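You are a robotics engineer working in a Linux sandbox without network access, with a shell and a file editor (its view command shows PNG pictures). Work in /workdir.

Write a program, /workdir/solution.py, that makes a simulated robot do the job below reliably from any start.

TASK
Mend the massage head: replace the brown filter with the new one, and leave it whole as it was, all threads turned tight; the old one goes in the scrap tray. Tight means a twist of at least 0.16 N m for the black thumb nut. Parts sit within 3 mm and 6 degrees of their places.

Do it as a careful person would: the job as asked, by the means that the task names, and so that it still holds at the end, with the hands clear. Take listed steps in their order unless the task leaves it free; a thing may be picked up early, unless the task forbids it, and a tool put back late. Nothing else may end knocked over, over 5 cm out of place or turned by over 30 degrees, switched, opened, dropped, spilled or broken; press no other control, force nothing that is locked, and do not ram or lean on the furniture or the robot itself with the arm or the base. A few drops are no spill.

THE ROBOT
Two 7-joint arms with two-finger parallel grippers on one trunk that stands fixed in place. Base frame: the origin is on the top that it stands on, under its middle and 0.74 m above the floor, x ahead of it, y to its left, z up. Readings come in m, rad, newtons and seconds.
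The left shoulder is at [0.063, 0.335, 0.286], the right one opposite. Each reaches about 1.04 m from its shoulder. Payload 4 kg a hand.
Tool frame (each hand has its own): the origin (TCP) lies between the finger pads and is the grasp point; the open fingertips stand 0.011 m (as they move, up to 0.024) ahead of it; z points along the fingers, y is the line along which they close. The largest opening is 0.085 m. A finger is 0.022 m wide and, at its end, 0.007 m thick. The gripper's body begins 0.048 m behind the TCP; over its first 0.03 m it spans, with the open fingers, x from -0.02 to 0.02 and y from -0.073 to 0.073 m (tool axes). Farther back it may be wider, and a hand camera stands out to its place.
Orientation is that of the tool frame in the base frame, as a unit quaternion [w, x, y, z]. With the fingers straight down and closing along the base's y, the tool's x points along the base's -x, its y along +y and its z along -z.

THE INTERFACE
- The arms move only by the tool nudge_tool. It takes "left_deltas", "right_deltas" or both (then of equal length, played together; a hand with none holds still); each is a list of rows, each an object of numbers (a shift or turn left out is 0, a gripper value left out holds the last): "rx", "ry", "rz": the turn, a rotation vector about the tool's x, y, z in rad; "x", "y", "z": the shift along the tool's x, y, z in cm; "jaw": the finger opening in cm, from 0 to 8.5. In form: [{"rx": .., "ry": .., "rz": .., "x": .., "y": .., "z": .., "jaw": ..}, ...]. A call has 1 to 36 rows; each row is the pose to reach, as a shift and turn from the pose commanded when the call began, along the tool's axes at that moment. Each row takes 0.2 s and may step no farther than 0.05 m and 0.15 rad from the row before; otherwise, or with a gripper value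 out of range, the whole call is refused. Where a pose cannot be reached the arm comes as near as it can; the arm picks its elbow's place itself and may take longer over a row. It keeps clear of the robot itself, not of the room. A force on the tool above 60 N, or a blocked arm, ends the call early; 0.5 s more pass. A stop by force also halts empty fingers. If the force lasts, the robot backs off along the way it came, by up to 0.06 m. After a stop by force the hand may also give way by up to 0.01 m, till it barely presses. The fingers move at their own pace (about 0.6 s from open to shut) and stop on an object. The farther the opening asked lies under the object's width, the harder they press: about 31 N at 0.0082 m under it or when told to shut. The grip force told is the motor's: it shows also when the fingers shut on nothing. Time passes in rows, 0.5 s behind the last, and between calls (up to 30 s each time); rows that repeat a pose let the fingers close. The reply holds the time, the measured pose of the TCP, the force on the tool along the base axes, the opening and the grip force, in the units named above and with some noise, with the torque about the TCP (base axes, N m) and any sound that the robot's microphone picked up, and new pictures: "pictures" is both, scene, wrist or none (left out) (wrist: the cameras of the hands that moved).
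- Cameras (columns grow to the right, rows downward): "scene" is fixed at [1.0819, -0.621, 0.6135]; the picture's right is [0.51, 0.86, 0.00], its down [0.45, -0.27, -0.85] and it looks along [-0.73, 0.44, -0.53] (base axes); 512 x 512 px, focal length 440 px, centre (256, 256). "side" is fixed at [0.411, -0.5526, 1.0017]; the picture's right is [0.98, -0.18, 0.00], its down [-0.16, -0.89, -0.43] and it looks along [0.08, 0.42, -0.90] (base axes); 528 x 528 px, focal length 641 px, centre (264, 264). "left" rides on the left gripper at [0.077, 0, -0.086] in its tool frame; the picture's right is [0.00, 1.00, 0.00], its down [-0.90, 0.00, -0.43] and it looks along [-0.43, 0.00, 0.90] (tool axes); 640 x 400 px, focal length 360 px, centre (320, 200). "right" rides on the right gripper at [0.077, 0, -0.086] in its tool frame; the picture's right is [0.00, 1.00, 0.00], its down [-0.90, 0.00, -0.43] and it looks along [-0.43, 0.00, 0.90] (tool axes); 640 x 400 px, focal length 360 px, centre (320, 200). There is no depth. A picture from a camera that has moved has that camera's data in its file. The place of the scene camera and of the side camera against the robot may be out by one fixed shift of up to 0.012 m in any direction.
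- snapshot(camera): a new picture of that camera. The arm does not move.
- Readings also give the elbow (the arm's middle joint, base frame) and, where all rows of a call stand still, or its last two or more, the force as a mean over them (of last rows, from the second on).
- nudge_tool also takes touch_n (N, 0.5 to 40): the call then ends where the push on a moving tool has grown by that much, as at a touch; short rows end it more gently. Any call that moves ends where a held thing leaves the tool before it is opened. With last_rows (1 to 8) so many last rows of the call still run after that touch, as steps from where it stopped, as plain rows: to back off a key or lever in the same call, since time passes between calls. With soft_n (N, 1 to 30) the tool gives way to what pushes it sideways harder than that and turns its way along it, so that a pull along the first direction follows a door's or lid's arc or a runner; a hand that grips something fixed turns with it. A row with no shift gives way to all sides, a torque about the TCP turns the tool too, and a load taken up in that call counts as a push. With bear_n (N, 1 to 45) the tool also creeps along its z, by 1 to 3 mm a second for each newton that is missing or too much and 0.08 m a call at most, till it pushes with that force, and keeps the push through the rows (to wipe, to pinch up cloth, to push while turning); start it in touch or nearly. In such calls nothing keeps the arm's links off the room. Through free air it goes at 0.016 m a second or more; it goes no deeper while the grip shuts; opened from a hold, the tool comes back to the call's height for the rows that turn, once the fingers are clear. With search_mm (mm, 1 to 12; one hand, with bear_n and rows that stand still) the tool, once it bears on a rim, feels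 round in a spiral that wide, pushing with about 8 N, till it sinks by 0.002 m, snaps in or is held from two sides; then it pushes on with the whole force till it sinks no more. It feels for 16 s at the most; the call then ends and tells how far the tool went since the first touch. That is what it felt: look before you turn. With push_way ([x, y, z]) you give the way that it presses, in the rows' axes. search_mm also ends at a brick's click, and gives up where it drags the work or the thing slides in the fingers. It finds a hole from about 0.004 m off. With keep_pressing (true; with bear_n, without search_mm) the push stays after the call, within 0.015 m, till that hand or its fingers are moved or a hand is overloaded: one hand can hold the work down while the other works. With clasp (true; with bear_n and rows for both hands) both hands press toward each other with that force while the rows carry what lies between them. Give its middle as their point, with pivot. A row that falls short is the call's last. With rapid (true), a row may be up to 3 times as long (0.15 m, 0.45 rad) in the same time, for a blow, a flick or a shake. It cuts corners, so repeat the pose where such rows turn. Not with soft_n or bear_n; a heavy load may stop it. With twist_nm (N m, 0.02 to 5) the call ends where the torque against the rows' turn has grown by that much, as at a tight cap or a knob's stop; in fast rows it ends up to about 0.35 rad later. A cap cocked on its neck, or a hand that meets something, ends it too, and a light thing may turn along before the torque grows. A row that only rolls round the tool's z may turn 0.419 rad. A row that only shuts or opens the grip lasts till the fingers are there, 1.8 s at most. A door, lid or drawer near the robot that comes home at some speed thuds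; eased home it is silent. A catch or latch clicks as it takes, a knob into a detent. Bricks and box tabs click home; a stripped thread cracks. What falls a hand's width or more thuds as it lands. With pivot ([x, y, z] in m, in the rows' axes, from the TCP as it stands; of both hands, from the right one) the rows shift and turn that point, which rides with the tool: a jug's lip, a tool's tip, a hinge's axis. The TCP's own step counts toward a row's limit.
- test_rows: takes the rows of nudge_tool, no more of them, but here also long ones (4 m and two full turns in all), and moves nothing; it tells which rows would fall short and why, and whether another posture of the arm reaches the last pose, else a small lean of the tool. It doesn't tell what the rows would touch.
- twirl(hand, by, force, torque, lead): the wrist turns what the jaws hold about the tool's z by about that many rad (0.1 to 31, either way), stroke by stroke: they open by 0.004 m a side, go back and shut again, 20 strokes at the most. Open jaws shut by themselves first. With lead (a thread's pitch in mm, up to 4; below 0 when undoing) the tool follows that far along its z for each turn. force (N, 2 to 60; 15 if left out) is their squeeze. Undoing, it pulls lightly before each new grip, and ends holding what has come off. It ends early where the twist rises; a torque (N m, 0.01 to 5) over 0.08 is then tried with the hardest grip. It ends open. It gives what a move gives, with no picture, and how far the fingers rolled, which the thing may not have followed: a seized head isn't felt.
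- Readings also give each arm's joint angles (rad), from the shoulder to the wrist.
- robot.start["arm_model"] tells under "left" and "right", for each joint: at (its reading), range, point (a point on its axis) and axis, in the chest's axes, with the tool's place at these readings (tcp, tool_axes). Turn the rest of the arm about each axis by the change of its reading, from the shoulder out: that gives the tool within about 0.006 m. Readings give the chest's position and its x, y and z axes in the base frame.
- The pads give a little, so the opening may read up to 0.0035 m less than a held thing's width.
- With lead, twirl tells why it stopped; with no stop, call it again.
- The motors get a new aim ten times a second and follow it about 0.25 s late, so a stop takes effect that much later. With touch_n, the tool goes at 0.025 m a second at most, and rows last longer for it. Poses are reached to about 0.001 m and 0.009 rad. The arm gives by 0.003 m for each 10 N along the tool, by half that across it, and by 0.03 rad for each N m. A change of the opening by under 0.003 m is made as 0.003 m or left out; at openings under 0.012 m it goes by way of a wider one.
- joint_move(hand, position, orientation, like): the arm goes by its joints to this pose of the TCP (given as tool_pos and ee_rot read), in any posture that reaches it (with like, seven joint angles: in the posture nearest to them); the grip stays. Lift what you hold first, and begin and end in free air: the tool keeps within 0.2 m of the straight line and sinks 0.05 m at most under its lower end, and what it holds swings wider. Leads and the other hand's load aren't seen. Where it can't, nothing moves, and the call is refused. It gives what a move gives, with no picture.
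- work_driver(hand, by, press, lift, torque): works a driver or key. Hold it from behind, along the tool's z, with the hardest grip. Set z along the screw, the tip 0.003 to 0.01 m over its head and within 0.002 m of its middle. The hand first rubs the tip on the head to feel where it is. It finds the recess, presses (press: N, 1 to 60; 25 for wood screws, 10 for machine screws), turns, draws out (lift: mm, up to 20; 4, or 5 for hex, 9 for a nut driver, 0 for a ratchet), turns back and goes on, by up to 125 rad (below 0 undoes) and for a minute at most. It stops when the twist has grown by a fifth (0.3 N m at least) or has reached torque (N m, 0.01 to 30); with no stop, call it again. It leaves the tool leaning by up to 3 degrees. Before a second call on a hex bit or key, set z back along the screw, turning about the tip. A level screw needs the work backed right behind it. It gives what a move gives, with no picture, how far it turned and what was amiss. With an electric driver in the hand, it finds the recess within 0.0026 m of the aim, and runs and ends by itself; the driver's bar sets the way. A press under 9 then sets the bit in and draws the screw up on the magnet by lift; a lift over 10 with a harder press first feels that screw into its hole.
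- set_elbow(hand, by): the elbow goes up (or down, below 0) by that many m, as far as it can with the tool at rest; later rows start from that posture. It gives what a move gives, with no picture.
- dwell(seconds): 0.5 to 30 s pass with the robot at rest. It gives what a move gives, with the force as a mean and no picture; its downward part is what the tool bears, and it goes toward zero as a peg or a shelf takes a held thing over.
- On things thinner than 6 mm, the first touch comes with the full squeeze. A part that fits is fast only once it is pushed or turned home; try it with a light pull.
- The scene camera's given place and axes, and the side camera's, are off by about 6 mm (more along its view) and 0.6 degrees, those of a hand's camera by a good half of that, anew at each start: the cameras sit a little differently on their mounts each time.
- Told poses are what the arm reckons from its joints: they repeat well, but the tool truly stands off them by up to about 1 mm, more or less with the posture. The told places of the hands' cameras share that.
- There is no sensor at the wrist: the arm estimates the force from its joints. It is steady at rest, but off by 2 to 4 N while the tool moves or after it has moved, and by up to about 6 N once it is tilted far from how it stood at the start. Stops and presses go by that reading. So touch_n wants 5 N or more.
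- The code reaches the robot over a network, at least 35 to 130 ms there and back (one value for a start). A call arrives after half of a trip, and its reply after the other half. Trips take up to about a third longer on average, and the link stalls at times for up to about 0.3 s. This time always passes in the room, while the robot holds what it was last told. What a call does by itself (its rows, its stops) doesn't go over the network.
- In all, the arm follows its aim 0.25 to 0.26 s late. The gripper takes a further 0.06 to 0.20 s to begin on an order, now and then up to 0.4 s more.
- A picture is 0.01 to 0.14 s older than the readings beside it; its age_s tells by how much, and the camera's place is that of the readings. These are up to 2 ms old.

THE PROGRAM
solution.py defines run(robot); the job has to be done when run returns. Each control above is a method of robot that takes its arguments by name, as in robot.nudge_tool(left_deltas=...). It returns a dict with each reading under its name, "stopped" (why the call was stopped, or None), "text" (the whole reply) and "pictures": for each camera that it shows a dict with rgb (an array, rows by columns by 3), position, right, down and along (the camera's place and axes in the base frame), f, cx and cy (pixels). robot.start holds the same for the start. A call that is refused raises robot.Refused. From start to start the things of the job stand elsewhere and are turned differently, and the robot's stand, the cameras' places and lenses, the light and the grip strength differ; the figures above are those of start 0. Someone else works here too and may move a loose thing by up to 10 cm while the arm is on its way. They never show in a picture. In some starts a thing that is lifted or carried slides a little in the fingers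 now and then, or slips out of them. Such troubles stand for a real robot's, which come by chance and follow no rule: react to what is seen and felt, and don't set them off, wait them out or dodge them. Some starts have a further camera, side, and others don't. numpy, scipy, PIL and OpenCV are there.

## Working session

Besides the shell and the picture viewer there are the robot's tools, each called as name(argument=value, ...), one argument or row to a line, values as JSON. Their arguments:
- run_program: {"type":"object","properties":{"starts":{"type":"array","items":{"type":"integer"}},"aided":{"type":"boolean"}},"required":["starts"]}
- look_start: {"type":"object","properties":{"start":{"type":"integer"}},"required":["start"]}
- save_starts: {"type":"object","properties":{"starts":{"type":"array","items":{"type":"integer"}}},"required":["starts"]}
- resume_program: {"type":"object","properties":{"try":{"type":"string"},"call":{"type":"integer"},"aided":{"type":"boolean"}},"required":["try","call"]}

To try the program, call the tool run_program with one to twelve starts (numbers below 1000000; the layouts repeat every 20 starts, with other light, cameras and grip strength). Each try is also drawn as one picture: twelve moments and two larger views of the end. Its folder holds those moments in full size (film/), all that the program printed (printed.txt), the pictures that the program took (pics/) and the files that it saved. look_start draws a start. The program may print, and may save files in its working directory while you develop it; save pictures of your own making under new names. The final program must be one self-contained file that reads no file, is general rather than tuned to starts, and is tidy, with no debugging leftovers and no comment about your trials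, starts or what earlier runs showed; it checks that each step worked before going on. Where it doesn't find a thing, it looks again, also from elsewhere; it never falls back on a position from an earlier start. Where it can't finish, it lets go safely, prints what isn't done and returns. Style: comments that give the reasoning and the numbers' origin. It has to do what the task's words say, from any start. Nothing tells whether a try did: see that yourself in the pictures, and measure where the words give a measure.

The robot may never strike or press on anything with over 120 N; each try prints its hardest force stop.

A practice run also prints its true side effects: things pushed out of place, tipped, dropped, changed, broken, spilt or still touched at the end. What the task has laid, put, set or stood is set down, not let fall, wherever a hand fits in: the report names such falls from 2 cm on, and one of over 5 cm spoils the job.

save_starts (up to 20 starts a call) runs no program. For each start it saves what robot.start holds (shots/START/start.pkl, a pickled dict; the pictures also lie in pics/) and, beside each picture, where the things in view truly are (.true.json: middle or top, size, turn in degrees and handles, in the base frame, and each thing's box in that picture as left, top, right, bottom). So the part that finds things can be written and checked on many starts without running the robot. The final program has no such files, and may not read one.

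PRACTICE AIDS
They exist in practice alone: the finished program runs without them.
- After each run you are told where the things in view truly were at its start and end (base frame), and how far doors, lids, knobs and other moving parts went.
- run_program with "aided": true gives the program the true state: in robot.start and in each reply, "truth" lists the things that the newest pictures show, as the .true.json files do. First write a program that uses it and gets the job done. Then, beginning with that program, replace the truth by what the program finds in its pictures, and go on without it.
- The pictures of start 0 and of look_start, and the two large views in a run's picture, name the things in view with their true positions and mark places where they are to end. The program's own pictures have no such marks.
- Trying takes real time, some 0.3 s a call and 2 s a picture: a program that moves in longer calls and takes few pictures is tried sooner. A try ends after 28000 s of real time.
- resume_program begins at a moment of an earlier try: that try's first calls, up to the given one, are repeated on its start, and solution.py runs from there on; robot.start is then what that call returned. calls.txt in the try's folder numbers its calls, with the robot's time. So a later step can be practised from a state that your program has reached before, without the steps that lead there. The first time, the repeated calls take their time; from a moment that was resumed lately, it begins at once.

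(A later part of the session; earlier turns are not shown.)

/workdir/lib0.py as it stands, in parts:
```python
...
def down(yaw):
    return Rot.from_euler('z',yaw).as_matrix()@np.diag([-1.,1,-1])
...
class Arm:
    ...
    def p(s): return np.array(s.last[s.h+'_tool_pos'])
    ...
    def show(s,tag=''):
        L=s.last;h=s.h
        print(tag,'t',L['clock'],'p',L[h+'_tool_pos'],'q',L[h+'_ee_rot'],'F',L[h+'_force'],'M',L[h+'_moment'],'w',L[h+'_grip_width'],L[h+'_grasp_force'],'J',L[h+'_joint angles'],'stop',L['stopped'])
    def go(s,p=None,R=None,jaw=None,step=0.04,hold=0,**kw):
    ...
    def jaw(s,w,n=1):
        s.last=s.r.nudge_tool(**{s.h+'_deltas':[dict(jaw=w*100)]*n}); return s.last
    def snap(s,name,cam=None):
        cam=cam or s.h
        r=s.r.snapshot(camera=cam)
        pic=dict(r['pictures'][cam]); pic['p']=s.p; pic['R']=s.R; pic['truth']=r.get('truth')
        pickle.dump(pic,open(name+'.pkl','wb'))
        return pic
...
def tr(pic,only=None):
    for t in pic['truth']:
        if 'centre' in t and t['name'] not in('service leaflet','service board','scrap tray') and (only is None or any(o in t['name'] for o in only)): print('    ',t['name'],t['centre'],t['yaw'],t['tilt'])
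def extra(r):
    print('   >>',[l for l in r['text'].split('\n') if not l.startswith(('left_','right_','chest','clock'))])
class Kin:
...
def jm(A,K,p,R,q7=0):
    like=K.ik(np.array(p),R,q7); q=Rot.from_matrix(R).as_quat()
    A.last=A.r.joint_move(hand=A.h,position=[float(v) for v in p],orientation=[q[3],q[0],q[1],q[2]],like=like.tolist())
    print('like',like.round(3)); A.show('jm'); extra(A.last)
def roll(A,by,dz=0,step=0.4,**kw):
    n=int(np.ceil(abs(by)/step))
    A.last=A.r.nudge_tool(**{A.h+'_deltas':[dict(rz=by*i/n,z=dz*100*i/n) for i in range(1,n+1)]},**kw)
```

run_program(
  starts=[0],
  aided=true,
)

```text
start 0: the program ran to its end; ended at 94 s after 34 calls; force stops 2, the hardest at 69 N; side effects: none; picture: runs/005_start0/film.png
truly, at the start (base frame, m): massage head middle [0.393, -0.223, 0.043], turned 8.0 degrees; new filter middle [0.224, -0.153, 0.019], turned 23.0 degrees; green roller middle [0.371, -0.239, 0.055], turned 8.0 degrees; green roller middle [0.419, -0.233, 0.055], turned 8.0 degrees; grey sealing frame middle [0.395, -0.236, 0.069], turned 8.0 degrees; black thumb nut middle [0.326, -0.246, 0.075], turned 8.0 degrees; black thumb nut middle [0.464, -0.226, 0.075], turned 8.0 degrees; brown filter middle [0.395, -0.236, 0.027], turned 8.0 degrees; scrap tray top [0.631, -0.162, 0.012], turned -1.0 degrees; service board middle [0.44, -0.204, 0.004], turned -1.0 degrees; scrap tray middle [0.631, -0.162, 0.019], turned -1.0 degrees; service leaflet middle [0.445, 0.284, 0.133], turned -1.0 degrees
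truly, at the end (base frame, m): massage head middle [0.335, -0.187, 0.043], turned -37.0 degrees; new filter middle [0.21, -0.142, 0.019], turned 43.0 degrees; green roller middle [0.308, -0.182, 0.054], turned -37.0 degrees; green roller middle [0.346, -0.213, 0.054], turned 143.0 degrees; grey sealing frame middle [0.327, -0.196, 0.069], turned -37.0 degrees; black thumb nut middle [0.271, -0.155, 0.075], turned -37.0 degrees; black thumb nut middle [0.383, -0.239, 0.076], turned -31.0 degrees; brown filter middle [0.328, -0.197, 0.027], turned -37.0 degrees; scrap tray top [0.631, -0.162, 0.012], turned -1.0 degrees; service board middle [0.44, -0.204, 0.004], turned -1.0 degrees; scrap tray middle [0.631, -0.162, 0.019], turned -1.0 degrees; service leaflet middle [0.445, 0.284, 0.133], turned -1.0 degrees
.691, 0.721, 0.026] F [-6.7, -1.0, 3.0] M [0.12, -0.42, 0.14] w 0.0392 0.0 J [-0.354, 1.625, -1.962, 1.901, 1.377, 1.99, 3.075] stop None
like [ 0.316  0.503  0.     2.035  0.     0.603 -2.877]
jm t 80.2 p [0.3314, -0.1946, 0.0825] q [-0.151, -0.112, 0.974, -0.129] F [-2.0, -2.3, 0.4] M [0.28, -0.15, 0.08] w 0.0392 0.0 J [-0.185, 1.3, -1.515, 1.906, 1.025, 1.691, 1.677] stop stopped (right hand): the force on the tool passed its limit at 69 N (the readings are from after the stop); the commanded pose is now the measured one
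   >> ['stops so far: 2, the hardest at 69 N', 'stopped (right hand): the force on the tool passed its limit at 69 N (the readings are from after the stop); the commanded pose is now the measured one']
grip t 81.2 p [0.33, -0.1923, 0.0929] q [-0.151, -0.115, 0.973, -0.13] F [-7.8, -0.9, 27.2] M [0.26, 0.08, -0.26] w 0.0 21.2 J [-0.178, 1.283, -1.531, 1.899, 1.004, 1.703, 1.679] stop None
turn t 82.5 p [0.3329, -0.1919, 0.0942] q [-0.176, -0.264, 0.943, -0.101] F [-1.7, -1.5, 1.0] M [0.3, -0.18, 0.05] w 0.0 24.9 J [-0.182, 1.326, -1.574, 1.88, 1.016, 1.756, 1.979] stop stopped in row 2 (right hand): the held thing left the tool; the commanded pose is now the measured one
   >> ["right joints allow a turn about the tool's z of: [6.283, -1.222]", 'stops so far: 2, the hardest at 69 N', 'stopped in row 2 (right hand): the held thing left the tool; the commanded pose is now the measured one']
     massage head [0.318, -0.182, 0.043] -33.0 0
     black thumb nut [0.253, -0.154, 0.075] -33.0 0
     black thumb nut [0.369, -0.231, 0.076] -28.0 0
open t 83.7 p [0.3331, -0.1922, 0.0941] q [-0.175, -0.264, 0.943, -0.101] F [-1.7, -1.8, -0.6] M [0.24, -0.12, 0.05] w 0.04 0.1 J [-0.183, 1.326, -1.574, 1.88, 1.016, 1.756, 1.981] stop None
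plain t 88.3 p [0.3342, -0.191, 0.0956] q [-0.197, -0.643, 0.739, -0.019] F [0.2, 0.9, 2.8] M [0.21, -0.05, 0.04] w 0.04 0.0 J [1.353, 1.08, 1.421, 1.941, -0.761, 1.403, -1.314] stop None
grip t 89.5 p [0.3335, -0.1928, 0.0943] q [-0.201, -0.642, 0.739, -0.019] F [-1.2, -0.7, -1.1] M [0.1, -0.13, 0.07] w 0.0 24.1 J [1.351, 1.087, 1.419, 1.939, -0.757, 1.403, -1.316] stop None
plain t 94.4 p [0.3346, -0.1922, 0.0951] q [-0.174, -0.267, 0.942, -0.102] F [-0.5, -1.4, -0.8] M [0.11, -0.02, 0.17] w 0.0 23.9 J [-0.152, 1.058, -1.271, 1.878, 0.859, 1.475, 2.208] stop None
     massage head [0.335, -0.187, 0.043] -37.0 0
     black thumb nut [0.271, -0.155, 0.075] -37.0 0
     black thumb nut [0.383, -0.239, 0.076] -31.0 0
```

```bash
cd /workdir; cat runs/005_start0/printed.txt | cut -c1-300 | head -34
```

```text
like [ 0.249  0.37   0.     1.768 -0.     1.004 -0.109]
jm t 8.9 p [0.4639, -0.2259, 0.1999] q [0.0, 0.997, 0.071, 0.001] F [-0.7, -1.6, -0.9] M [0.15, -0.13, 0.01] w 0.0851 0.2 J [0.227, 0.37, -0.03, 1.77, 0.014, 1.002, -0.119] stop None
   >> []
small t 15.5 p [0.4635, -0.226, 0.1999] q [0.001, 0.863, -0.506, 0.001] F [-1.1, -1.6, -0.3] M [0.26, -0.2, 0.08] w 0.0851 0.2 J [0.426, 0.368, 0.236, 1.777, -0.096, 1.007, -1.215] stop None
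small t 22.0 p [0.4641, -0.2259, 0.2] q [0.001, 0.997, 0.071, -0.002] F [-1.3, 0.3, -0.5] M [-0.06, -0.25, 0.05] w 0.0851 0.1 J [0.225, 0.374, -0.033, 1.763, 0.017, 1.009, -0.122] stop None
soft t 24.4 p [0.4639, -0.2259, 0.1996] q [-0.003, 0.862, -0.507, -0.001] F [0.9, -1.2, 1.1] M [0.23, -0.01, 0.11] w 0.0851 0.1 J [0.415, 0.37, 0.23, 1.777, -0.105, 1.005, -1.208] stop None
soft t 26.7 p [0.4639, -0.2263, 0.1999] q [-0.001, 0.997, 0.071, 0.0] F [-0.7, -0.2, -1.1] M [0.06, -0.22, 0.08] w 0.0851 0.1 J [0.218, 0.37, -0.038, 1.768, 0.014, 1.002, -0.12] stop None
twist t 28.1 p [0.4635, -0.2257, 0.2] q [0.0, 0.861, -0.508, -0.001] F [-0.8, -1.0, 0.7] M [0.07, -0.16, 0.03] w 0.0851 0.1 J [0.871, 0.468, 0.892, 1.789, -0.408, 1.086, -0.901] stop None
twist t 29.5 p [0.464, -0.2261, 0.2002] q [0.002, 0.998, 0.07, 0.0] F [-0.5, -2.1, -1.1] M [0.31, -0.07, -0.05] w 0.0851 0.2 J [0.223, 0.37, -0.037, 1.766, 0.021, 1.005, -0.129] stop None
touch t 30.9 p [0.4641, -0.2252, 0.1998] q [-0.001, 0.861, -0.508, -0.002] F [-0.9, 0.0, -0.5] M [0.0, -0.24, 0.05] w 0.0851 0.0 J [0.873, 0.469, 0.897, 1.789, -0.414, 1.086, -0.895] stop None
touch t 32.3 p [0.464, -0.226, 0.2006] q [0.003, 0.997, 0.071, 0.0] F [0.0, -1.3, -0.8] M [0.21, -0.06, 0.16] w 0.0851 0.0 J [0.229, 0.37, -0.033, 1.766, 0.021, 1.005, -0.126] stop None
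rapid t 33.7 p [0.4639, -0.2252, 0.1997] q [0.001, 0.862, -0.508, -0.001] F [0.5, -1.9, -2.5] M [0.32, -0.09, 0.12] w 0.0851 0.0 J [0.874, 0.469, 0.894, 1.787, -0.41, 1.086, -0.901] stop None
rapid t 35.3 p [0.4639, -0.226, 0.2002] q [0.001, 0.998, 0.071, 0.001] F [-1.2, -1.3, -2.1] M [0.17, -0.35, 0.04] w 0.0851 0.1 J [0.225, 0.37, -0.031, 1.768, 0.016, 1.004, -0.122] stop None
like [ 0.249  0.459  0.     1.858 -0.     0.824 -2.809]
jm t 43.7 p [0.4643, -0.2258, 0.1397] q [-0.001, -0.287, 0.958, -0.001] F [-0.5, -0.3, -0.2] M [0.08, -0.08, 0.11] w 0.0851 0.0 J [0.291, 0.459, 0.058, 1.859, -0.033, 0.826, -2.779] stop None
   >> []
above t 45.0 p [0.4635, -0.226, 0.1235] q [-0.001, -0.287, 0.958, -0.001] F [-1.7, -2.0, 0.5] M [0.32, -0.21, 0.17] w 0.0396 0.1 J [0.293, 0.487, 0.059, 1.88, -0.037, 0.777, -2.775] stop None
at t 45.7 p [0.4644, -0.226, 0.0937] q [-0.001, -0.287, 0.958, -0.001] F [-0.8, -3.2, -0.7] M [0.36, -0.08, 0.16] w 0.0396 0.1 J [0.293, 0.545, 0.061, 1.909, -0.047, 0.693, -2.766] stop None
grip t 46.9 p [0.4643, -0.2261, 0.0938] q [-0.001, -0.287, 0.958, -0.001] F [-1.0, -3.5, -0.4] M [0.42, -0.13, 0.06] w 0.0268 31.1 J [0.293, 0.543, 0.061, 1.909, -0.045, 0.693, -2.766] stop None
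   >> ["right joints allow a turn about the tool's z of: [1.222, -6.283]"]
loosen t 48.6 p [0.4647, -0.2251, 0.0921] q [0.003, -0.555, 0.832, 0.0] F [-4.8, -2.6, 22.1] M [0.28, 0.32, 0.0] w 0.0259 30.4 J [0.182, 0.55, -0.096, 1.911, 0.075, 0.679, -2.286] stop None
   >> ["right joints allow a turn about the tool's z of: [1.92, -6.283]"]
turn t 56.4 p [0.4658, -0.2262, 0.0927] q [0.001, 0.152, 0.988, -0.002] F [4.0, -1.4, 3.2] M [-0.03, 0.09, -0.01] w 0.0256 31.6 J [-0.454, 0.932, -1.199, 1.881, 1.005, 1.096, 1.674] stop None
   >> ["right joints allow a turn about the tool's z of: [6.283, -1.571]"]
     massage head [0.393, -0.223, 0.043] 8.0 0
     black thumb nut [0.326, -0.246, 0.075] 8.0 0
     black thumb nut [0.465, -0.226, 0.076] -52.0 0
open t 57.9 p [0.4657, -0.2261, 0.0926] q [0.001, 0.152, 0.988, -0.002] F [0.5, -1.0, -0.5] M [0.06, -0.04, 0.01] w 0.0403 0.3 J [-0.454, 0.932, -1.199, 1.88, 1.005, 1.098, 1.676] stop None
like [ 0.247  0.548  0.     1.905 -0.     0.688 -2.808]
jm t 64.2 p [0.4238, -0.2147, 0.0897] q [-0.007, 0.892, 0.449, -0.058] F [-0.1, -2.8, 2.1] M [-0.6, -0.15, 0.25] w 0.0428 0.0 J [-0.216, 0.717, -0.798, 1.894, 0.609, 0.93, 0.037] stop stopped (right hand): the force on the tool passed its limit at 65 N (the readings are from after the stop); the com
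   >> ['stops so far: 1, the hardest at 65 N', 'stopped (right hand): the force on the tool passed its limit at 65 N (the readings are from after the stop); the commanded pose is now the measured one']
grip t 65.7 p [0.4237, -0.2129, 0.0885] q [-0.007, 0.891, 0.449, -0.059] F [-1.3, -1.2, -0.1] M [0.0, -0.23, 0.16] w 0.0 25.2 J [-0.211, 0.721, -0.796, 1.892, 0.609, 0.929, 0.035] stop None
turn t 72.0 p [0.4235, -0.2098, 0.0853] q [-0.048, -0.691, 0.721, 0.027] F [0.4, 4.5, 4.5] M [0.15, -0.19, 0.01] w 0.0 25.1 J [-0.361, 1.621, -1.955, 1.895, 1.377, 1.977, 3.086] stop None
   >> ['right hand out of reach, approached as far as the arm can: row 10 (row 10: joint 6, 7 at its end (1 is at the shoulder); short by 0.0 m and 0.122 rad)', "right joints allow a turn about the tool's z of: [6.283, 0.0]", 'stops so far: 1, the hardest at 65 N']
```

```bash
cd /workdir; cat lib0.py > solution.py; cat >> solution.py <<'E'
def run(robot):
    L=Arm(robot,'left'); A=Arm(robot,'right'); K=Kin(robot.start,'right')
    L.go([0.4,0.1,0.42],down(0))
    y0=np.radians(8)
    n=np.array([0.4643,-0.226,0.0945])
    jm(A,K,[0.464,-0.226,0.2],down(y0+np.pi-2.094),-2.1)
    A.go(n+[0,0,0.03],jaw=0.04); A.show('above')
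    A.go(n); A.show('at')
    A.jaw(0.0); A.show('grip');extra(A.last)
    roll(A,-0.524,step=0.1,bear_n=20); A.show('loosen'); extra(A.last)
    A.jaw(0.034); A.show('open')
    A.go(n,down(y0+np.pi-2.094))
    for k in range(3):
        A.jaw(0.022); A.show('grip')
        roll(A,-4.189,dz=-0.00067,step=[0.14,0.2,0.28][k]); A.show('turn')
        tr(A.last,['nut','head'])
        A.jaw(0.034)
        roll(A,4.189,step=[0.14,0.2,0.28][k]); A.show('back')
    tr(A.snap('a'),['nut','head'])
    for k in range(4):
        A.last=robot.twirl(hand='right',by=-25,force=20,lead=-1.0); A.show('twirl'); extra(A.last)
        tr(A.last,['nut','head'])
        if A.last['right_grasp_force']>5: break
    A.snap('b')
    A.go(A.p+[0,0,0.02],step=0.004);A.show('up')
    tr(A.snap('c'))
E
```

```text
(no output)
```

run_program(
  starts=[0],
  aided=true,
)

```text
start 0: the program ran to its end; ended at 162 s after 26 calls; force stops 0; side effects: mh nut1 is still touched; picture: runs/006_start0/film.png
truly, at the start (base frame, m): massage head middle [0.393, -0.223, 0.043], turned 8.0 degrees; new filter middle [0.224, -0.153, 0.019], turned 23.0 degrees; green roller middle [0.371, -0.239, 0.055], turned 8.0 degrees; green roller middle [0.419, -0.233, 0.055], turned 8.0 degrees; grey sealing frame middle [0.395, -0.236, 0.069], turned 8.0 degrees; black thumb nut middle [0.326, -0.246, 0.075], turned 8.0 degrees; black thumb nut middle [0.464, -0.226, 0.075], turned 8.0 degrees; brown filter middle [0.395, -0.236, 0.027], turned 8.0 degrees; scrap tray top [0.631, -0.162, 0.012], turned -1.0 degrees; service board middle [0.44, -0.204, 0.004], turned -1.0 degrees; scrap tray middle [0.631, -0.162, 0.019], turned -1.0 degrees; service leaflet middle [0.445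, 0.284, 0.133], turned -1.0 degrees
truly, at the end (base frame, m): massage head middle [0.393, -0.219, 0.043], turned 6.0 degrees; new filter middle [0.224, -0.153, 0.019], turned 23.0 degrees; green roller middle [0.371, -0.234, 0.054], turned 6.0 degrees; green roller middle [0.418, -0.229, 0.054], turned 6.0 degrees; grey sealing frame middle [0.394, -0.232, 0.069], turned 6.0 degrees; black thumb nut middle [0.325, -0.239, 0.075], turned 6.0 degrees; black thumb nut middle [0.465, -0.225, 0.107], turned 83.0 degrees; brown filter middle [0.395, -0.231, 0.027], turned 6.0 degrees; scrap tray top [0.631, -0.162, 0.012], turned -1.0 degrees; service board middle [0.44, -0.204, 0.004], turned -1.0 degrees; scrap tray middle [0.631, -0.162, 0.019], turned -1.0 degrees; service leaflet middle [0.445, 0.284, 0.133], turned -1.0 degrees
 39.0 p [0.464, -0.2253, 0.0892] q [0.003, -0.56, 0.829, 0.001] F [-0.9, -1.3, -1.5] M [0.23, -0.09, 0.13] w 0.0337 0.1 J [0.264, 0.55, 0.021, 1.92, -0.023, 0.668, -2.18] stop None
grip t 40.0 p [0.4639, -0.2251, 0.0892] q [0.003, -0.56, 0.829, 0.001] F [-1.0, -1.1, -1.4] M [0.22, -0.1, 0.1] w 0.0265 18.2 J [0.264, 0.55, 0.021, 1.92, -0.023, 0.668, -2.18] stop None
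turn t 43.9 p [0.4642, -0.2255, 0.0896] q [0.0, 0.434, 0.901, 0.001] F [-1.0, 0.2, 0.0] M [-0.01, -0.07, 0.14] w 0.0265 17.5 J [-0.461, 0.953, -1.222, 1.888, 1.028, 1.107, 1.058] stop None
     massage head [0.393, -0.219, 0.043] 6.0 0
     black thumb nut [0.325, -0.239, 0.075] 6.0 0
     black thumb nut [0.464, -0.225, 0.077] 103.0 0
back t 48.6 p [0.4638, -0.2251, 0.0891] q [0.003, -0.56, 0.829, 0.001] F [-0.8, -2.7, 0.6] M [0.36, 0.0, -0.03] w 0.0344 0.1 J [0.744, 0.634, 0.724, 1.939, -0.593, 0.787, -1.635] stop None
     massage head [0.393, -0.219, 0.043] 6.0 0
     black thumb nut [0.325, -0.239, 0.075] 6.0 0
     black thumb nut [0.464, -0.225, 0.077] 103.0 0
twirl t 125.0 p [0.4643, -0.2252, 0.0931] q [-0.001, -0.158, 0.987, -0.005] F [0.4, -1.8, -1.0] M [0.24, 0.05, 0.01] w 0.0383 0.0 J [-0.321, 0.749, -0.894, 1.885, 0.759, 0.895, 2.503] stop None
   >> ['fingers rolled: -17.977', 'strokes: 6']
     massage head [0.393, -0.219, 0.043] 6.0 0
     black thumb nut [0.325, -0.239, 0.075] 6.0 0
     black thumb nut [0.464, -0.225, 0.08] 53.0 0
twirl t 159.8 p [0.464, -0.2261, 0.0989] q [0.001, -0.408, 0.913, -0.003] F [-0.5, -1.1, -0.3] M [0.19, -0.04, -0.01] w 0.0256 30.5 J [-0.4, 0.812, -1.047, 1.883, 0.864, 0.981, 2.934] stop it has come off its thread and is still held
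   >> ['fingers rolled: -6.807', 'strokes: 3', 'stopped: it has come off its thread and is still held']
     massage head [0.393, -0.219, 0.043] 6.0 0
     black thumb nut [0.325, -0.239, 0.075] 6.0 0
     black thumb nut [0.464, -0.226, 0.086] 83.0 1
up t 161.6 p [0.4644, -0.2255, 0.1197] q [0.001, -0.408, 0.913, -0.003] F [-1.2, -1.9, -2.7] M [0.34, -0.19, 0.01] w 0.0256 30.9 J [-0.442, 0.817, -1.14, 1.859, 0.866, 1.063, 2.927] stop None
     massage head [0.393, -0.219, 0.043] 6.0 0
     new filter [0.224, -0.153, 0.019] 23.0 0
     green roller [0.371, -0.234, 0.054] 6.0 9
     green roller [0.418, -0.229, 0.054] 6.0 27
     grey sealing frame [0.394, -0.232, 0.069] 6.0 0
     black thumb nut [0.325, -0.239, 0.075] 6.0 0
     black thumb nut [0.465, -0.225, 0.107] 83.0 1
     brown filter [0.395, -0.231, 0.027] 6.0 0
```

```bash
cd /workdir; cat runs/006_start0/printed.txt | cut -c1-300 | head -28
```

```text
like [ 0.249  0.37   0.     1.768 -0.     1.004 -2.203]
jm t 3.8 p [0.4638, -0.2251, 0.1999] q [0.001, -0.559, 0.829, -0.002] F [-1.1, -3.6, -1.4] M [0.63, -0.26, 0.16] w 0.0851 0.2 J [0.25, 0.367, -0.005, 1.772, 0.007, 0.998, -2.213] stop None
   >> []
above t 5.3 p [0.464, -0.2269, 0.1247] q [-0.002, -0.559, 0.829, 0.0] F [-1.9, 0.0, 0.2] M [0.13, -0.38, 0.18] w 0.0396 0.1 J [0.251, 0.487, 0.005, 1.874, -0.002, 0.784, -2.199] stop None
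at t 6.1 p [0.4643, -0.2256, 0.094] q [-0.002, -0.56, 0.829, 0.0] F [-1.0, -1.7, 0.3] M [0.16, -0.18, 0.04] w 0.0396 0.1 J [0.257, 0.545, 0.01, 1.904, -0.005, 0.696, -2.197] stop None
grip t 7.2 p [0.4644, -0.2257, 0.0943] q [-0.002, -0.56, 0.829, 0.0] F [-0.6, -1.8, 0.1] M [0.26, -0.21, -0.04] w 0.0268 30.5 J [0.258, 0.545, 0.01, 1.906, -0.005, 0.695, -2.199] stop None
   >> ["right joints allow a turn about the tool's z of: [1.92, -6.283]"]
loosen t 9.0 p [0.4654, -0.2265, 0.0865] q [0.0, 0.753, -0.658, 0.001] F [-3.7, -2.6, 16.7] M [0.05, 0.18, -0.04] w 0.0256 30.7 J [0.161, 0.565, -0.124, 1.909, 0.108, 0.672, -1.785] stop None
   >> ["right joints allow a turn about the tool's z of: [2.443, -5.76]"]
open t 10.4 p [0.4652, -0.2265, 0.0863] q [0.001, 0.753, -0.658, 0.001] F [-0.5, -1.5, -0.8] M [0.17, -0.01, 0.06] w 0.0344 0.1 J [0.161, 0.565, -0.122, 1.909, 0.108, 0.672, -1.784] stop None
grip t 12.9 p [0.4656, -0.2258, 0.0889] q [0.004, -0.56, 0.829, 0.001] F [3.2, -1.8, 2.7] M [0.12, 0.11, -0.05] w 0.0259 17.5 J [0.269, 0.552, 0.033, 1.918, -0.033, 0.667, -2.169] stop None
turn t 19.4 p [0.4656, -0.2256, 0.0894] q [0.002, 0.436, 0.9, 0.001] F [3.3, -3.1, 0.4] M [0.41, -0.27, -0.02] w 0.0256 17.0 J [-0.412, 0.859, -1.08, 1.887, 0.922, 0.995, 1.148] stop None
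     massage head [0.393, -0.218, 0.043] 6.0 0
     black thumb nut [0.325, -0.239, 0.075] 6.0 0
     black thumb nut [0.464, -0.224, 0.076] -18.0 0
back t 27.4 p [0.4635, -0.2257, 0.088] q [0.0, -0.56, 0.829, 0.0] F [0.7, 0.0, -1.4] M [0.05, 0.08, 0.17] w 0.034 0.4 J [0.269, 0.553, 0.026, 1.918, -0.023, 0.67, -2.182] stop None
grip t 28.5 p [0.4636, -0.2253, 0.089] q [0.001, -0.561, 0.828, 0.001] F [0.1, -1.6, 2.1] M [0.27, 0.12, 0.17] w 0.0268 17.9 J [0.267, 0.552, 0.026, 1.916, -0.023, 0.672, -2.18] stop None
turn t 33.3 p [0.4632, -0.2237, 0.0894] q [-0.002, 0.434, 0.901, 0.003] F [-1.1, 1.9, 0.4] M [0.08, 0.07, -0.03] w 0.0268 17.9 J [-0.415, 0.859, -1.084, 1.89, 0.915, 0.993, 1.152] stop None
     massage head [0.393, -0.219, 0.043] 6.0 0
     black thumb nut [0.325, -0.239, 0.075] 6.0 0
     black thumb nut [0.464, -0.225, 0.077] -138.0 0
back t 39.0 p [0.464, -0.2253, 0.0892] q [0.003, -0.56, 0.829, 0.001] F [-0.9, -1.3, -1.5] M [0.23, -0.09, 0.13] w 0.0337 0.1 J [0.264, 0.55, 0.021, 1.92, -0.023, 0.668, -2.18] stop None
grip t 40.0 p [0.4639, -0.2251, 0.0892] q [0.003, -0.56, 0.829, 0.001] F [-1.0, -1.1, -1.4] M [0.22, -0.1, 0.1] w 0.0265 18.2 J [0.264, 0.55, 0.021, 1.92, -0.023, 0.668, -2.18] stop None
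turn t 43.9 p [0.4642, -0.2255, 0.0896] q [0.0, 0.434, 0.901, 0.001] F [-1.0, 0.2, 0.0] M [-0.01, -0.07, 0.14] w 0.0265 17.5 J [-0.461, 0.953, -1.222, 1.888, 1.028, 1.107, 1.058] stop None
     massage head [0.393, -0.219, 0.043] 6.0 0
     black thumb nut [0.325, -0.239, 0.075] 6.0 0
     black thumb nut [0.464, -0.225, 0.077] 103.0 0
back t 48.6 p [0.4638, -0.2251, 0.0891] q [0.003, -0.56, 0.829, 0.001] F [-0.8, -2.7, 0.6] M [0.36, 0.0, -0.03] w 0.0344 0.1 J [0.744, 0.634, 0.724, 1.939, -0.593, 0.787, -1.635] stop None
```

```bash
cd /workdir; cat lib0.py > solution.py; cat >> solution.py <<'E'
def mz(A,n=4):
    v=[]
    for i in range(n):
        A.last=A.r.dwell(seconds=0.5); v.append(A.last['right_moment'][2])
    return v
def run(robot):
    A=Arm(robot,'right'); K=Kin(robot.start,'right')
    y0=np.radians(8)
    roll(A,3.14,step=0.25); A.show('r')
    A.go([0.464,-0.2257,0.112]); A.show('above')
    A.go([0.464,-0.2257,0.085],step=0.002,touch_n=6); A.show('touch'); extra(A.last); tr(A.last,['nut','head'])
    print(mz(A)); print(A.last['text'])
    tot=0
    for k in range(10):
        A.jaw(0.034)
        roll(A,-2.618 if k==0 else -5.236,step=0.25)
        A.jaw(0.0); A.show('grip')
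        if k<5: roll(A,5.236,dz=0.00083,step=0.25,twist_nm=0.12)
        else: roll(A,5.236,step=0.15,twist_nm=0.12,bear_n=10)
        A.show('turn'); tr(A.last,['nut','head'])
        if A.last['stopped']: break
    extra(A.last)
    print('held',mz(A))
    A.jaw(0.034); print('open',mz(A))
E
```

```text
(no output)
```

resume_program(
  try="006_start0",
  call=26,
  aided=true,
)

```text
start 0: the program ran to its end; ended at 202 s after 24 calls; force stops 0; side effects: none; picture: runs/007_start0/film.png
truly, at the start (base frame, m): massage head middle [0.393, -0.223, 0.043], turned 8.0 degrees; new filter middle [0.224, -0.153, 0.019], turned 23.0 degrees; green roller middle [0.371, -0.239, 0.055], turned 8.0 degrees; green roller middle [0.419, -0.233, 0.055], turned 8.0 degrees; grey sealing frame middle [0.395, -0.236, 0.069], turned 8.0 degrees; black thumb nut middle [0.326, -0.246, 0.075], turned 8.0 degrees; black thumb nut middle [0.464, -0.226, 0.075], turned 8.0 degrees; brown filter middle [0.395, -0.236, 0.027], turned 8.0 degrees; scrap tray top [0.631, -0.162, 0.012], turned -1.0 degrees; service board middle [0.44, -0.204, 0.004], turned -1.0 degrees; scrap tray middle [0.631, -0.162, 0.019], turned -1.0 degrees; service leaflet middle [0.445, 0.284, 0.133], turned -1.0 degrees
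truly, at the end (base frame, m): massage head middle [0.393, -0.22, 0.043], turned 5.0 degrees; new filter middle [0.224, -0.153, 0.019], turned 23.0 degrees; green roller middle [0.371, -0.234, 0.054], turned 6.0 degrees; green roller middle [0.418, -0.23, 0.054], turned 6.0 degrees; grey sealing frame middle [0.394, -0.233, 0.069], turned 5.0 degrees; black thumb nut middle [0.325, -0.239, 0.075], turned 6.0 degrees; black thumb nut middle [0.464, -0.226, 0.08], turned -85.0 degrees; brown filter middle [0.395, -0.232, 0.027], turned 5.0 degrees; scrap tray top [0.631, -0.162, 0.012], turned -1.0 degrees; service board middle [0.44, -0.204, 0.004], turned -1.0 degrees; scrap tray middle [0.631, -0.162, 0.019], turned -1.0 degrees; service leaflet middle [0.445, 0.284, 0.133], turned -1.0 degrees
 on the tool changed by as much as was asked; the commanded pose now lies on the row's line, as far along as the tool got"]
     massage head [0.393, -0.22, 0.043] 5.0 0
     black thumb nut [0.325, -0.239, 0.075] 6.0 0
     black thumb nut [0.464, -0.226, 0.081] -96.0 0
[0.11, 0.1, 0.1, 0.09]
clock: 172.8
left_tool_pos: [0.4, 0.1002, 0.4194]
left_ee_rot: [0.0, 0.0, 1.0, -0.001]
left_force: [-0.4, -0.2, -0.5]
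left_mean force: [-0.41, -0.21, -0.49]
left_moment: [0.15, -0.16, 0.14]
left_grip_width: 0.0851
left_grasp_force: 0.0
left_joint angles: [0.15, 0.291, -0.646, 1.213, 0.175, 1.689, 2.388]
left_elbow: [0.1771, 0.319, 0.6901]
right_tool_pos: [0.464, -0.226, 0.0937]
right_ee_rot: [0.002, 0.911, 0.412, -0.001]
right_force: [-0.1, -1.5, 1.0]
right_mean force: [-0.08, -1.54, 1.02]
right_moment: [0.28, 0.04, 0.09]
right_grip_width: 0.0256
right_grasp_force: 30.4
right_joint angles: [0.044, 0.569, -0.297, 1.901, 0.251, 0.707, 0.36]
right_elbow: [0.2849, -0.326, 0.6409]
chest position: [-0.0001, 0.0, 0.2858]
chest axes: [[1.0, 0.0, 0.0], [0.0, 1.0, 0.0], [0.0, 0.0, 1.0]]
grip t 177.7 p [0.464, -0.2262, 0.0934] q [0.002, -0.16, 0.987, -0.003] F [-1.2, -1.9, -0.3] M [0.34, -0.27, 0.12] w 0.0265 30.7 J [-0.367, 0.787, -0.979, 1.888, 0.829, 0.935, 2.447] stop None
turn t 183.3 p [0.4638, -0.2263, 0.0923] q [-0.002, -0.633, 0.774, -0.004] F [-1.1, -1.0, 0.2] M [0.14, -0.07, 0.15] w 0.0259 30.5 J [0.642, 0.588, 0.559, 1.927, -0.436, 0.749, -1.604] stop None
     massage head [0.393, -0.22, 0.043] 5.0 0
     black thumb nut [0.325, -0.239, 0.075] 6.0 0
     black thumb nut [0.464, -0.226, 0.08] -34.0 0
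grip t 190.2 p [0.4645, -0.226, 0.0933] q [0.001, -0.162, 0.987, -0.002] F [1.0, -1.0, -0.8] M [0.12, -0.05, 0.03] w 0.0268 31.2 J [-0.332, 0.749, -0.901, 1.888, 0.763, 0.89, 2.512] stop None
turn t 192.2 p [0.4644, -0.2263, 0.0931] q [0.0, 0.28, 0.96, -0.002] F [-1.8, -1.6, -2.0] M [0.25, -0.16, 0.07] w 0.0268 30.7 J [-0.171, 0.642, -0.62, 1.89, 0.524, 0.778, 1.836] stop stopped in row 5 (right hand): the torque grew by the amount asked; the commanded pose is now the measured one
     massage head [0.393, -0.22, 0.043] 5.0 0
     black thumb nut [0.325, -0.239, 0.075] 6.0 0
     black thumb nut [0.464, -0.226, 0.08] -85.0 0
   >> ["right joints allow a turn about the tool's z of: [6.283, -1.745]", 'stopped in row 5 (right hand): the torque grew by the amount asked; the commanded pose is now the measured one']
held [0.06, 0.06, 0.06, 0.05]
open [0.06, 0.07, 0.06, 0.07]
```

```bash
cd /workdir; cat runs/007*/printed.txt | grep -v '^left\|^chest\|0.325, -0.239' | cut -c1-330 | head -36
```

```text
r t 164.9 p [0.464, -0.2258, 0.1195] q [0.003, 0.912, 0.411, 0.0] F [-0.4, -1.1, -2.1] M [0.24, -0.05, 0.24] w 0.0256 31.0 J [0.028, 0.52, -0.316, 1.876, 0.229, 0.778, 0.379] stop None
above t 165.6 p [0.464, -0.2251, 0.1115] q [0.003, 0.911, 0.412, 0.0] F [-1.7, -2.3, -0.6] M [0.28, -0.19, 0.34] w 0.0256 31.1 J [0.037, 0.534, -0.309, 1.885, 0.237, 0.756, 0.368] stop None
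touch t 168.6 p [0.464, -0.226, 0.0937] q [0.002, 0.911, 0.412, -0.001] F [0.2, -1.5, 1.3] M [0.28, 0.04, 0.1] w 0.0256 30.1 J [0.044, 0.569, -0.297, 1.901, 0.251, 0.709, 0.36] stop stopped in row 12 (right hand): the force on the tool changed by as much as was asked; the commanded pose now lies on the row's line, as far along a
   >> ["right joints allow a turn about the tool's z of: [4.712, -3.491]", "stopped in row 12 (right hand): the force on the tool changed by as much as was asked; the commanded pose now lies on the row's line, as far along as the tool got"]
     massage head [0.393, -0.22, 0.043] 5.0 0
     black thumb nut [0.464, -0.226, 0.081] -96.0 0
[0.11, 0.1, 0.1, 0.09]
clock: 172.8
right_tool_pos: [0.464, -0.226, 0.0937]
right_ee_rot: [0.002, 0.911, 0.412, -0.001]
right_force: [-0.1, -1.5, 1.0]
right_mean force: [-0.08, -1.54, 1.02]
right_moment: [0.28, 0.04, 0.09]
right_grip_width: 0.0256
right_grasp_force: 30.4
right_joint angles: [0.044, 0.569, -0.297, 1.901, 0.251, 0.707, 0.36]
right_elbow: [0.2849, -0.326, 0.6409]
grip t 177.7 p [0.464, -0.2262, 0.0934] q [0.002, -0.16, 0.987, -0.003] F [-1.2, -1.9, -0.3] M [0.34, -0.27, 0.12] w 0.0265 30.7 J [-0.367, 0.787, -0.979, 1.888, 0.829, 0.935, 2.447] stop None
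turn t 183.3 p [0.4638, -0.2263, 0.0923] q [-0.002, -0.633, 0.774, -0.004] F [-1.1, -1.0, 0.2] M [0.14, -0.07, 0.15] w 0.0259 30.5 J [0.642, 0.588, 0.559, 1.927, -0.436, 0.749, -1.604] stop None
     massage head [0.393, -0.22, 0.043] 5.0 0
     black thumb nut [0.464, -0.226, 0.08] -34.0 0
grip t 190.2 p [0.4645, -0.226, 0.0933] q [0.001, -0.162, 0.987, -0.002] F [1.0, -1.0, -0.8] M [0.12, -0.05, 0.03] w 0.0268 31.2 J [-0.332, 0.749, -0.901, 1.888, 0.763, 0.89, 2.512] stop None
turn t 192.2 p [0.4644, -0.2263, 0.0931] q [0.0, 0.28, 0.96, -0.002] F [-1.8, -1.6, -2.0] M [0.25, -0.16, 0.07] w 0.0268 30.7 J [-0.171, 0.642, -0.62, 1.89, 0.524, 0.778, 1.836] stop stopped in row 5 (right hand): the torque grew by the amount asked; the commanded pose is now the measured one
     massage head [0.393, -0.22, 0.043] 5.0 0
     black thumb nut [0.464, -0.226, 0.08] -85.0 0
   >> ["right joints allow a turn about the tool's z of: [6.283, -1.745]", 'stopped in row 5 (right hand): the torque grew by the amount asked; the commanded pose is now the measured one']
held [0.06, 0.06, 0.06, 0.05]
open [0.06, 0.07, 0.06, 0.07]
```

```bash
cd /workdir; tail -2 runs/007*/calls.txt; cat lib0.py > solution.py; cat >> solution.py <<'E'
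def st(A):
    T=A.last['truth']; n=[t for t in T if 'nut' in t['name']][-1]; h=[t for t in T if 'head' in t['name']][0]
    R=A.R
    return f"t {A.last['clock']} tool {np.degrees(np.arctan2(R[1,0],R[0,0])):.1f} z {A.p[2]} nut {n['yaw']} {n['centre'][2]} head {h['yaw']} F {A.last['right_force']} M {A.last['right_moment']} w {A.last['right_grip_width']} {A.last['stopped']}"
def run(robot):
    A=Arm(robot,'right'); K=Kin(robot.start,'right')
    roll(A,-0.89,step=0.25)
    for k in range(6):
        A.jaw(0.0)
        a=5.236 if k<5 else 4.189
        roll(A,a,dz=0.00083,step=0.25,twist_nm=0.3); print('turn',st(A))
        A.jaw(0.034)
        roll(A,-a if k<5 else -2.618,step=0.25)
    A.go(A.p*[1,1,0]+[0,0,0.0945])
    A.jaw(0.0); print('grip',st(A))
    for k in range(20):
        roll(A,0.15,step=0.05,bear_n=10); print('step',st(A))
    A.jaw(0.034); print('open',st(A))
E
```

```text
49 201.0 s dwell
50 202.1 s dwell
```

resume_program(
  try="007_start0",
  call=50,
  aided=true,
)

```text
start 0: the program ran to its end; ended at 284 s after 48 calls; force stops 0; side effects: none; picture: runs/008_start0/film.png
truly, at the start (base frame, m): massage head middle [0.393, -0.223, 0.043], turned 8.0 degrees; new filter middle [0.224, -0.153, 0.019], turned 23.0 degrees; green roller middle [0.371, -0.239, 0.055], turned 8.0 degrees; green roller middle [0.419, -0.233, 0.055], turned 8.0 degrees; grey sealing frame middle [0.395, -0.236, 0.069], turned 8.0 degrees; black thumb nut middle [0.326, -0.246, 0.075], turned 8.0 degrees; black thumb nut middle [0.464, -0.226, 0.075], turned 8.0 degrees; brown filter middle [0.395, -0.236, 0.027], turned 8.0 degrees; scrap tray top [0.631, -0.162, 0.012], turned -1.0 degrees; service board middle [0.44, -0.204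, 0.004], turned -1.0 degrees; scrap tray middle [0.631, -0.162, 0.019], turned -1.0 degrees; service leaflet middle [0.445, 0.284, 0.133], turned -1.0 degrees
truly, at the end (base frame, m): massage head middle [0.39, -0.22, 0.043], turned 5.0 degrees; new filter middle [0.224, -0.153, 0.019], turned 23.0 degrees; green roller middle [0.368, -0.234, 0.054], turned 5.0 degrees; green roller middle [0.415, -0.23, 0.054], turned 5.0 degrees; grey sealing frame middle [0.392, -0.233, 0.069], turned 5.0 degrees; black thumb nut middle [0.322, -0.239, 0.075], turned 5.0 degrees; black thumb nut middle [0.461, -0.226, 0.077], turned -128.0 degrees; brown filter middle [0.392, -0.232, 0.027], turned 5.0 degrees; scrap tray top [0.631, -0.162, 0.012], turned -1.0 degrees; service board middle [0.44, -0.204, 0.004], turned -1.0 degrees; scrap tray middle [0.631, -0.162, 0.019], turned -1.0 degrees; service leaflet middle [0.445, 0.284, 0.133], turned -1.0 degrees
02, 0.09] w 0.0265 None
grip t 259.3 tool 171.5 z 0.0942 nut 44.0 0.077 head 5.0 F [-0.6, -2.4, 0.3] M [0.31, -0.02, 0.08] w 0.0268 None
step t 260.4 tool 162.6 z 0.0941 nut 35.0 0.077 head 5.0 F [-3.1, -2.0, 8.8] M [0.25, 0.09, 0.02] w 0.0268 None
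step t 261.6 tool 154.3 z 0.0941 nut 27.0 0.077 head 5.0 F [-2.5, -2.6, 11.0] M [0.31, 0.16, 0.11] w 0.0268 None
step t 262.7 tool 145.7 z 0.094 nut 18.0 0.077 head 5.0 F [-3.4, -1.8, 10.0] M [0.03, 0.13, -0.03] w 0.0268 None
step t 263.9 tool 136.9 z 0.094 nut 9.0 0.077 head 5.0 F [-1.6, -2.5, 7.1] M [0.32, 0.27, 0.05] w 0.0268 None
step t 265.1 tool 128.6 z 0.094 nut 1.0 0.077 head 5.0 F [-2.7, -2.8, 10.7] M [0.28, 0.21, -0.05] w 0.0268 None
step t 266.2 tool 119.7 z 0.0938 nut -8.0 0.077 head 5.0 F [-2.7, -1.5, 7.8] M [0.22, 0.09, 0.04] w 0.0268 None
step t 267.4 tool 111.3 z 0.0937 nut -16.0 0.077 head 5.0 F [-2.2, -2.9, 10.8] M [0.42, -0.05, 0.1] w 0.0268 None
step t 268.5 tool 102.8 z 0.0937 nut -25.0 0.077 head 5.0 F [-1.4, -1.8, 8.7] M [0.19, 0.26, 0.06] w 0.0268 None
step t 269.7 tool 94.2 z 0.0937 nut -33.0 0.077 head 5.0 F [-2.9, -0.8, 10.0] M [0.12, -0.01, 0.05] w 0.0268 None
step t 270.9 tool 85.2 z 0.0936 nut -43.0 0.077 head 5.0 F [-1.2, -1.9, 11.5] M [0.34, 0.31, 0.02] w 0.0268 None
step t 272.0 tool 77.0 z 0.0936 nut -51.0 0.077 head 5.0 F [-2.4, -0.7, 10.5] M [0.08, 0.07, 0.08] w 0.0268 None
step t 273.2 tool 68.4 z 0.0936 nut -59.0 0.077 head 5.0 F [-1.1, -2.4, 9.0] M [0.46, 0.33, 0.1] w 0.0268 None
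step t 274.3 tool 59.7 z 0.0937 nut -68.0 0.077 head 5.0 F [-1.8, -1.4, 10.5] M [0.3, 0.11, 0.08] w 0.0268 None
step t 275.5 tool 50.9 z 0.0937 nut -77.0 0.077 head 5.0 F [-0.3, -2.9, 9.9] M [0.29, 0.07, 0.12] w 0.0268 None
step t 276.6 tool 42.6 z 0.0936 nut -85.0 0.077 head 5.0 F [-1.9, -0.9, 9.3] M [0.09, -0.01, 0.18] w 0.0268 None
step t 277.8 tool 33.8 z 0.0935 nut -94.0 0.077 head 5.0 F [0.3, -1.9, 9.6] M [0.34, 0.17, 0.03] w 0.0268 None
step t 278.9 tool 25.2 z 0.0934 nut -103.0 0.077 head 5.0 F [-1.9, -0.9, 11.7] M [0.24, 0.04, 0.02] w 0.0268 None
step t 280.1 tool 16.9 z 0.0933 nut -111.0 0.077 head 5.0 F [-0.3, -2.4, 7.8] M [0.47, 0.11, 0.09] w 0.0268 None
step t 281.3 tool 8.1 z 0.093 nut -120.0 0.077 head 5.0 F [-0.8, -2.5, 8.3] M [0.4, 0.09, 0.13] w 0.0268 None
step t 282.4 tool -0.5 z 0.0929 nut -128.0 0.077 head 5.0 F [-1.4, -1.2, 9.8] M [-0.01, -0.11, 0.16] w 0.0268 None
open t 284.0 tool -0.5 z 0.0929 nut -128.0 0.077 head 5.0 F [-0.3, -0.7, 0.4] M [0.06, -0.1, 0.13] w 0.0344 None
```

```bash
cd /workdir; head -8 runs/008*/printed.txt
```

```text
turn t 202.5 tool -39.0 z 0.09 nut -58.0 0.08 head 6.0 F [-0.3, -2.7, 0.4] M [0.29, 0.02, 0.02] w 0.0268 None
turn t 215.0 tool -38.8 z 0.0889 nut 0.0 0.079 head 6.0 F [-1.5, -2.9, 1.5] M [0.37, -0.13, 0.15] w 0.0256 None
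turn t 223.4 tool -114.0 z 0.0889 nut -14.0 0.079 head 5.0 F [-0.6, -2.9, 0.6] M [0.32, -0.13, 0.18] w 0.0265 stopped in row 3 (right hand): the torque grew by the amount asked; the commanded pose is now the measured one
turn t 230.9 tool 136.6 z 0.0889 nut -139.0 0.079 head 6.0 F [0.2, -2.9, 0.2] M [0.42, 0.09, 0.01] w 0.0265 stopped in row 10 (right hand): the torque grew by the amount asked; the commanded pose is now the measured one
turn t 240.8 tool -39.3 z 0.089 nut -77.0 0.078 head 5.0 F [3.2, -3.4, -1.0] M [0.47, 0.09, 0.13] w 0.0256 None
turn t 253.6 tool 21.0 z 0.0888 nut 44.0 0.077 head 5.0 F [-2.1, -1.0, 4.0] M [0.12, 0.02, 0.09] w 0.0265 None
grip t 259.3 tool 171.5 z 0.0942 nut 44.0 0.077 head 5.0 F [-0.6, -2.4, 0.3] M [0.31, -0.02, 0.08] w 0.0268 None
step t 260.4 tool 162.6 z 0.0941 nut 35.0 0.077 head 5.0 F [-3.1, -2.0, 8.8] M [0.25, 0.09, 0.02] w 0.0268 None
```

```bash
cd /workdir; cat lib0.py > solution.py; cat >> solution.py <<'E'
def st(A):
    T=A.last['truth']; n=min([t for t in T if 'nut' in t['name']],key=lambda t:np.linalg.norm(A.p-t['centre'])); h=[t for t in T if 'head' in t['name']][0]
    R=A.R
    return f"t {A.last['clock']} tool {np.degrees(np.arctan2(R[1,0],R[0,0])):.1f} z {A.p[2]} nut {n['yaw']} head {h['yaw']} F {A.last['right_force']} Mz {A.last['right_moment'][2]} w {A.last['right_grip_width']} {A.last['right_grasp_force']} {(A.last['stopped'] or '')[:50]}"
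def run(robot):
    L=Arm(robot,'left'); A=Arm(robot,'right'); K=Kin(robot.start,'right')
    L.go([0.4,0.15,0.42],down(0))
    n=np.array(max([t['centre'] for t in robot.start['truth'] if 'nut' in t['name']])); n[2]=0.0945
    F={0.464:10,0.471:15,0.458:20,0.494:6}[n[0]]; print('F',F)
    jm(A,K,[n[0],n[1],0.2],down(np.pi-1.2),-1.2)
    A.go(n+[0,0,0.03],jaw=0.04); A.go(n)
    A.jaw(0.0); print('grip',st(A))
    roll(A,0.001,bear_n=F); print('press',st(A))
    for k in range(5):
        roll(A,-0.1,step=0.05,bear_n=F); print('undo',st(A))
    for k in range(12):
        roll(A,0.1,step=0.05,bear_n=F); print('step',st(A))
    A.last=robot.dwell(seconds=0.5); print('dwell',st(A))
    A.jaw(0.034); print('open',st(A))
E
```

```text
(no output)
```

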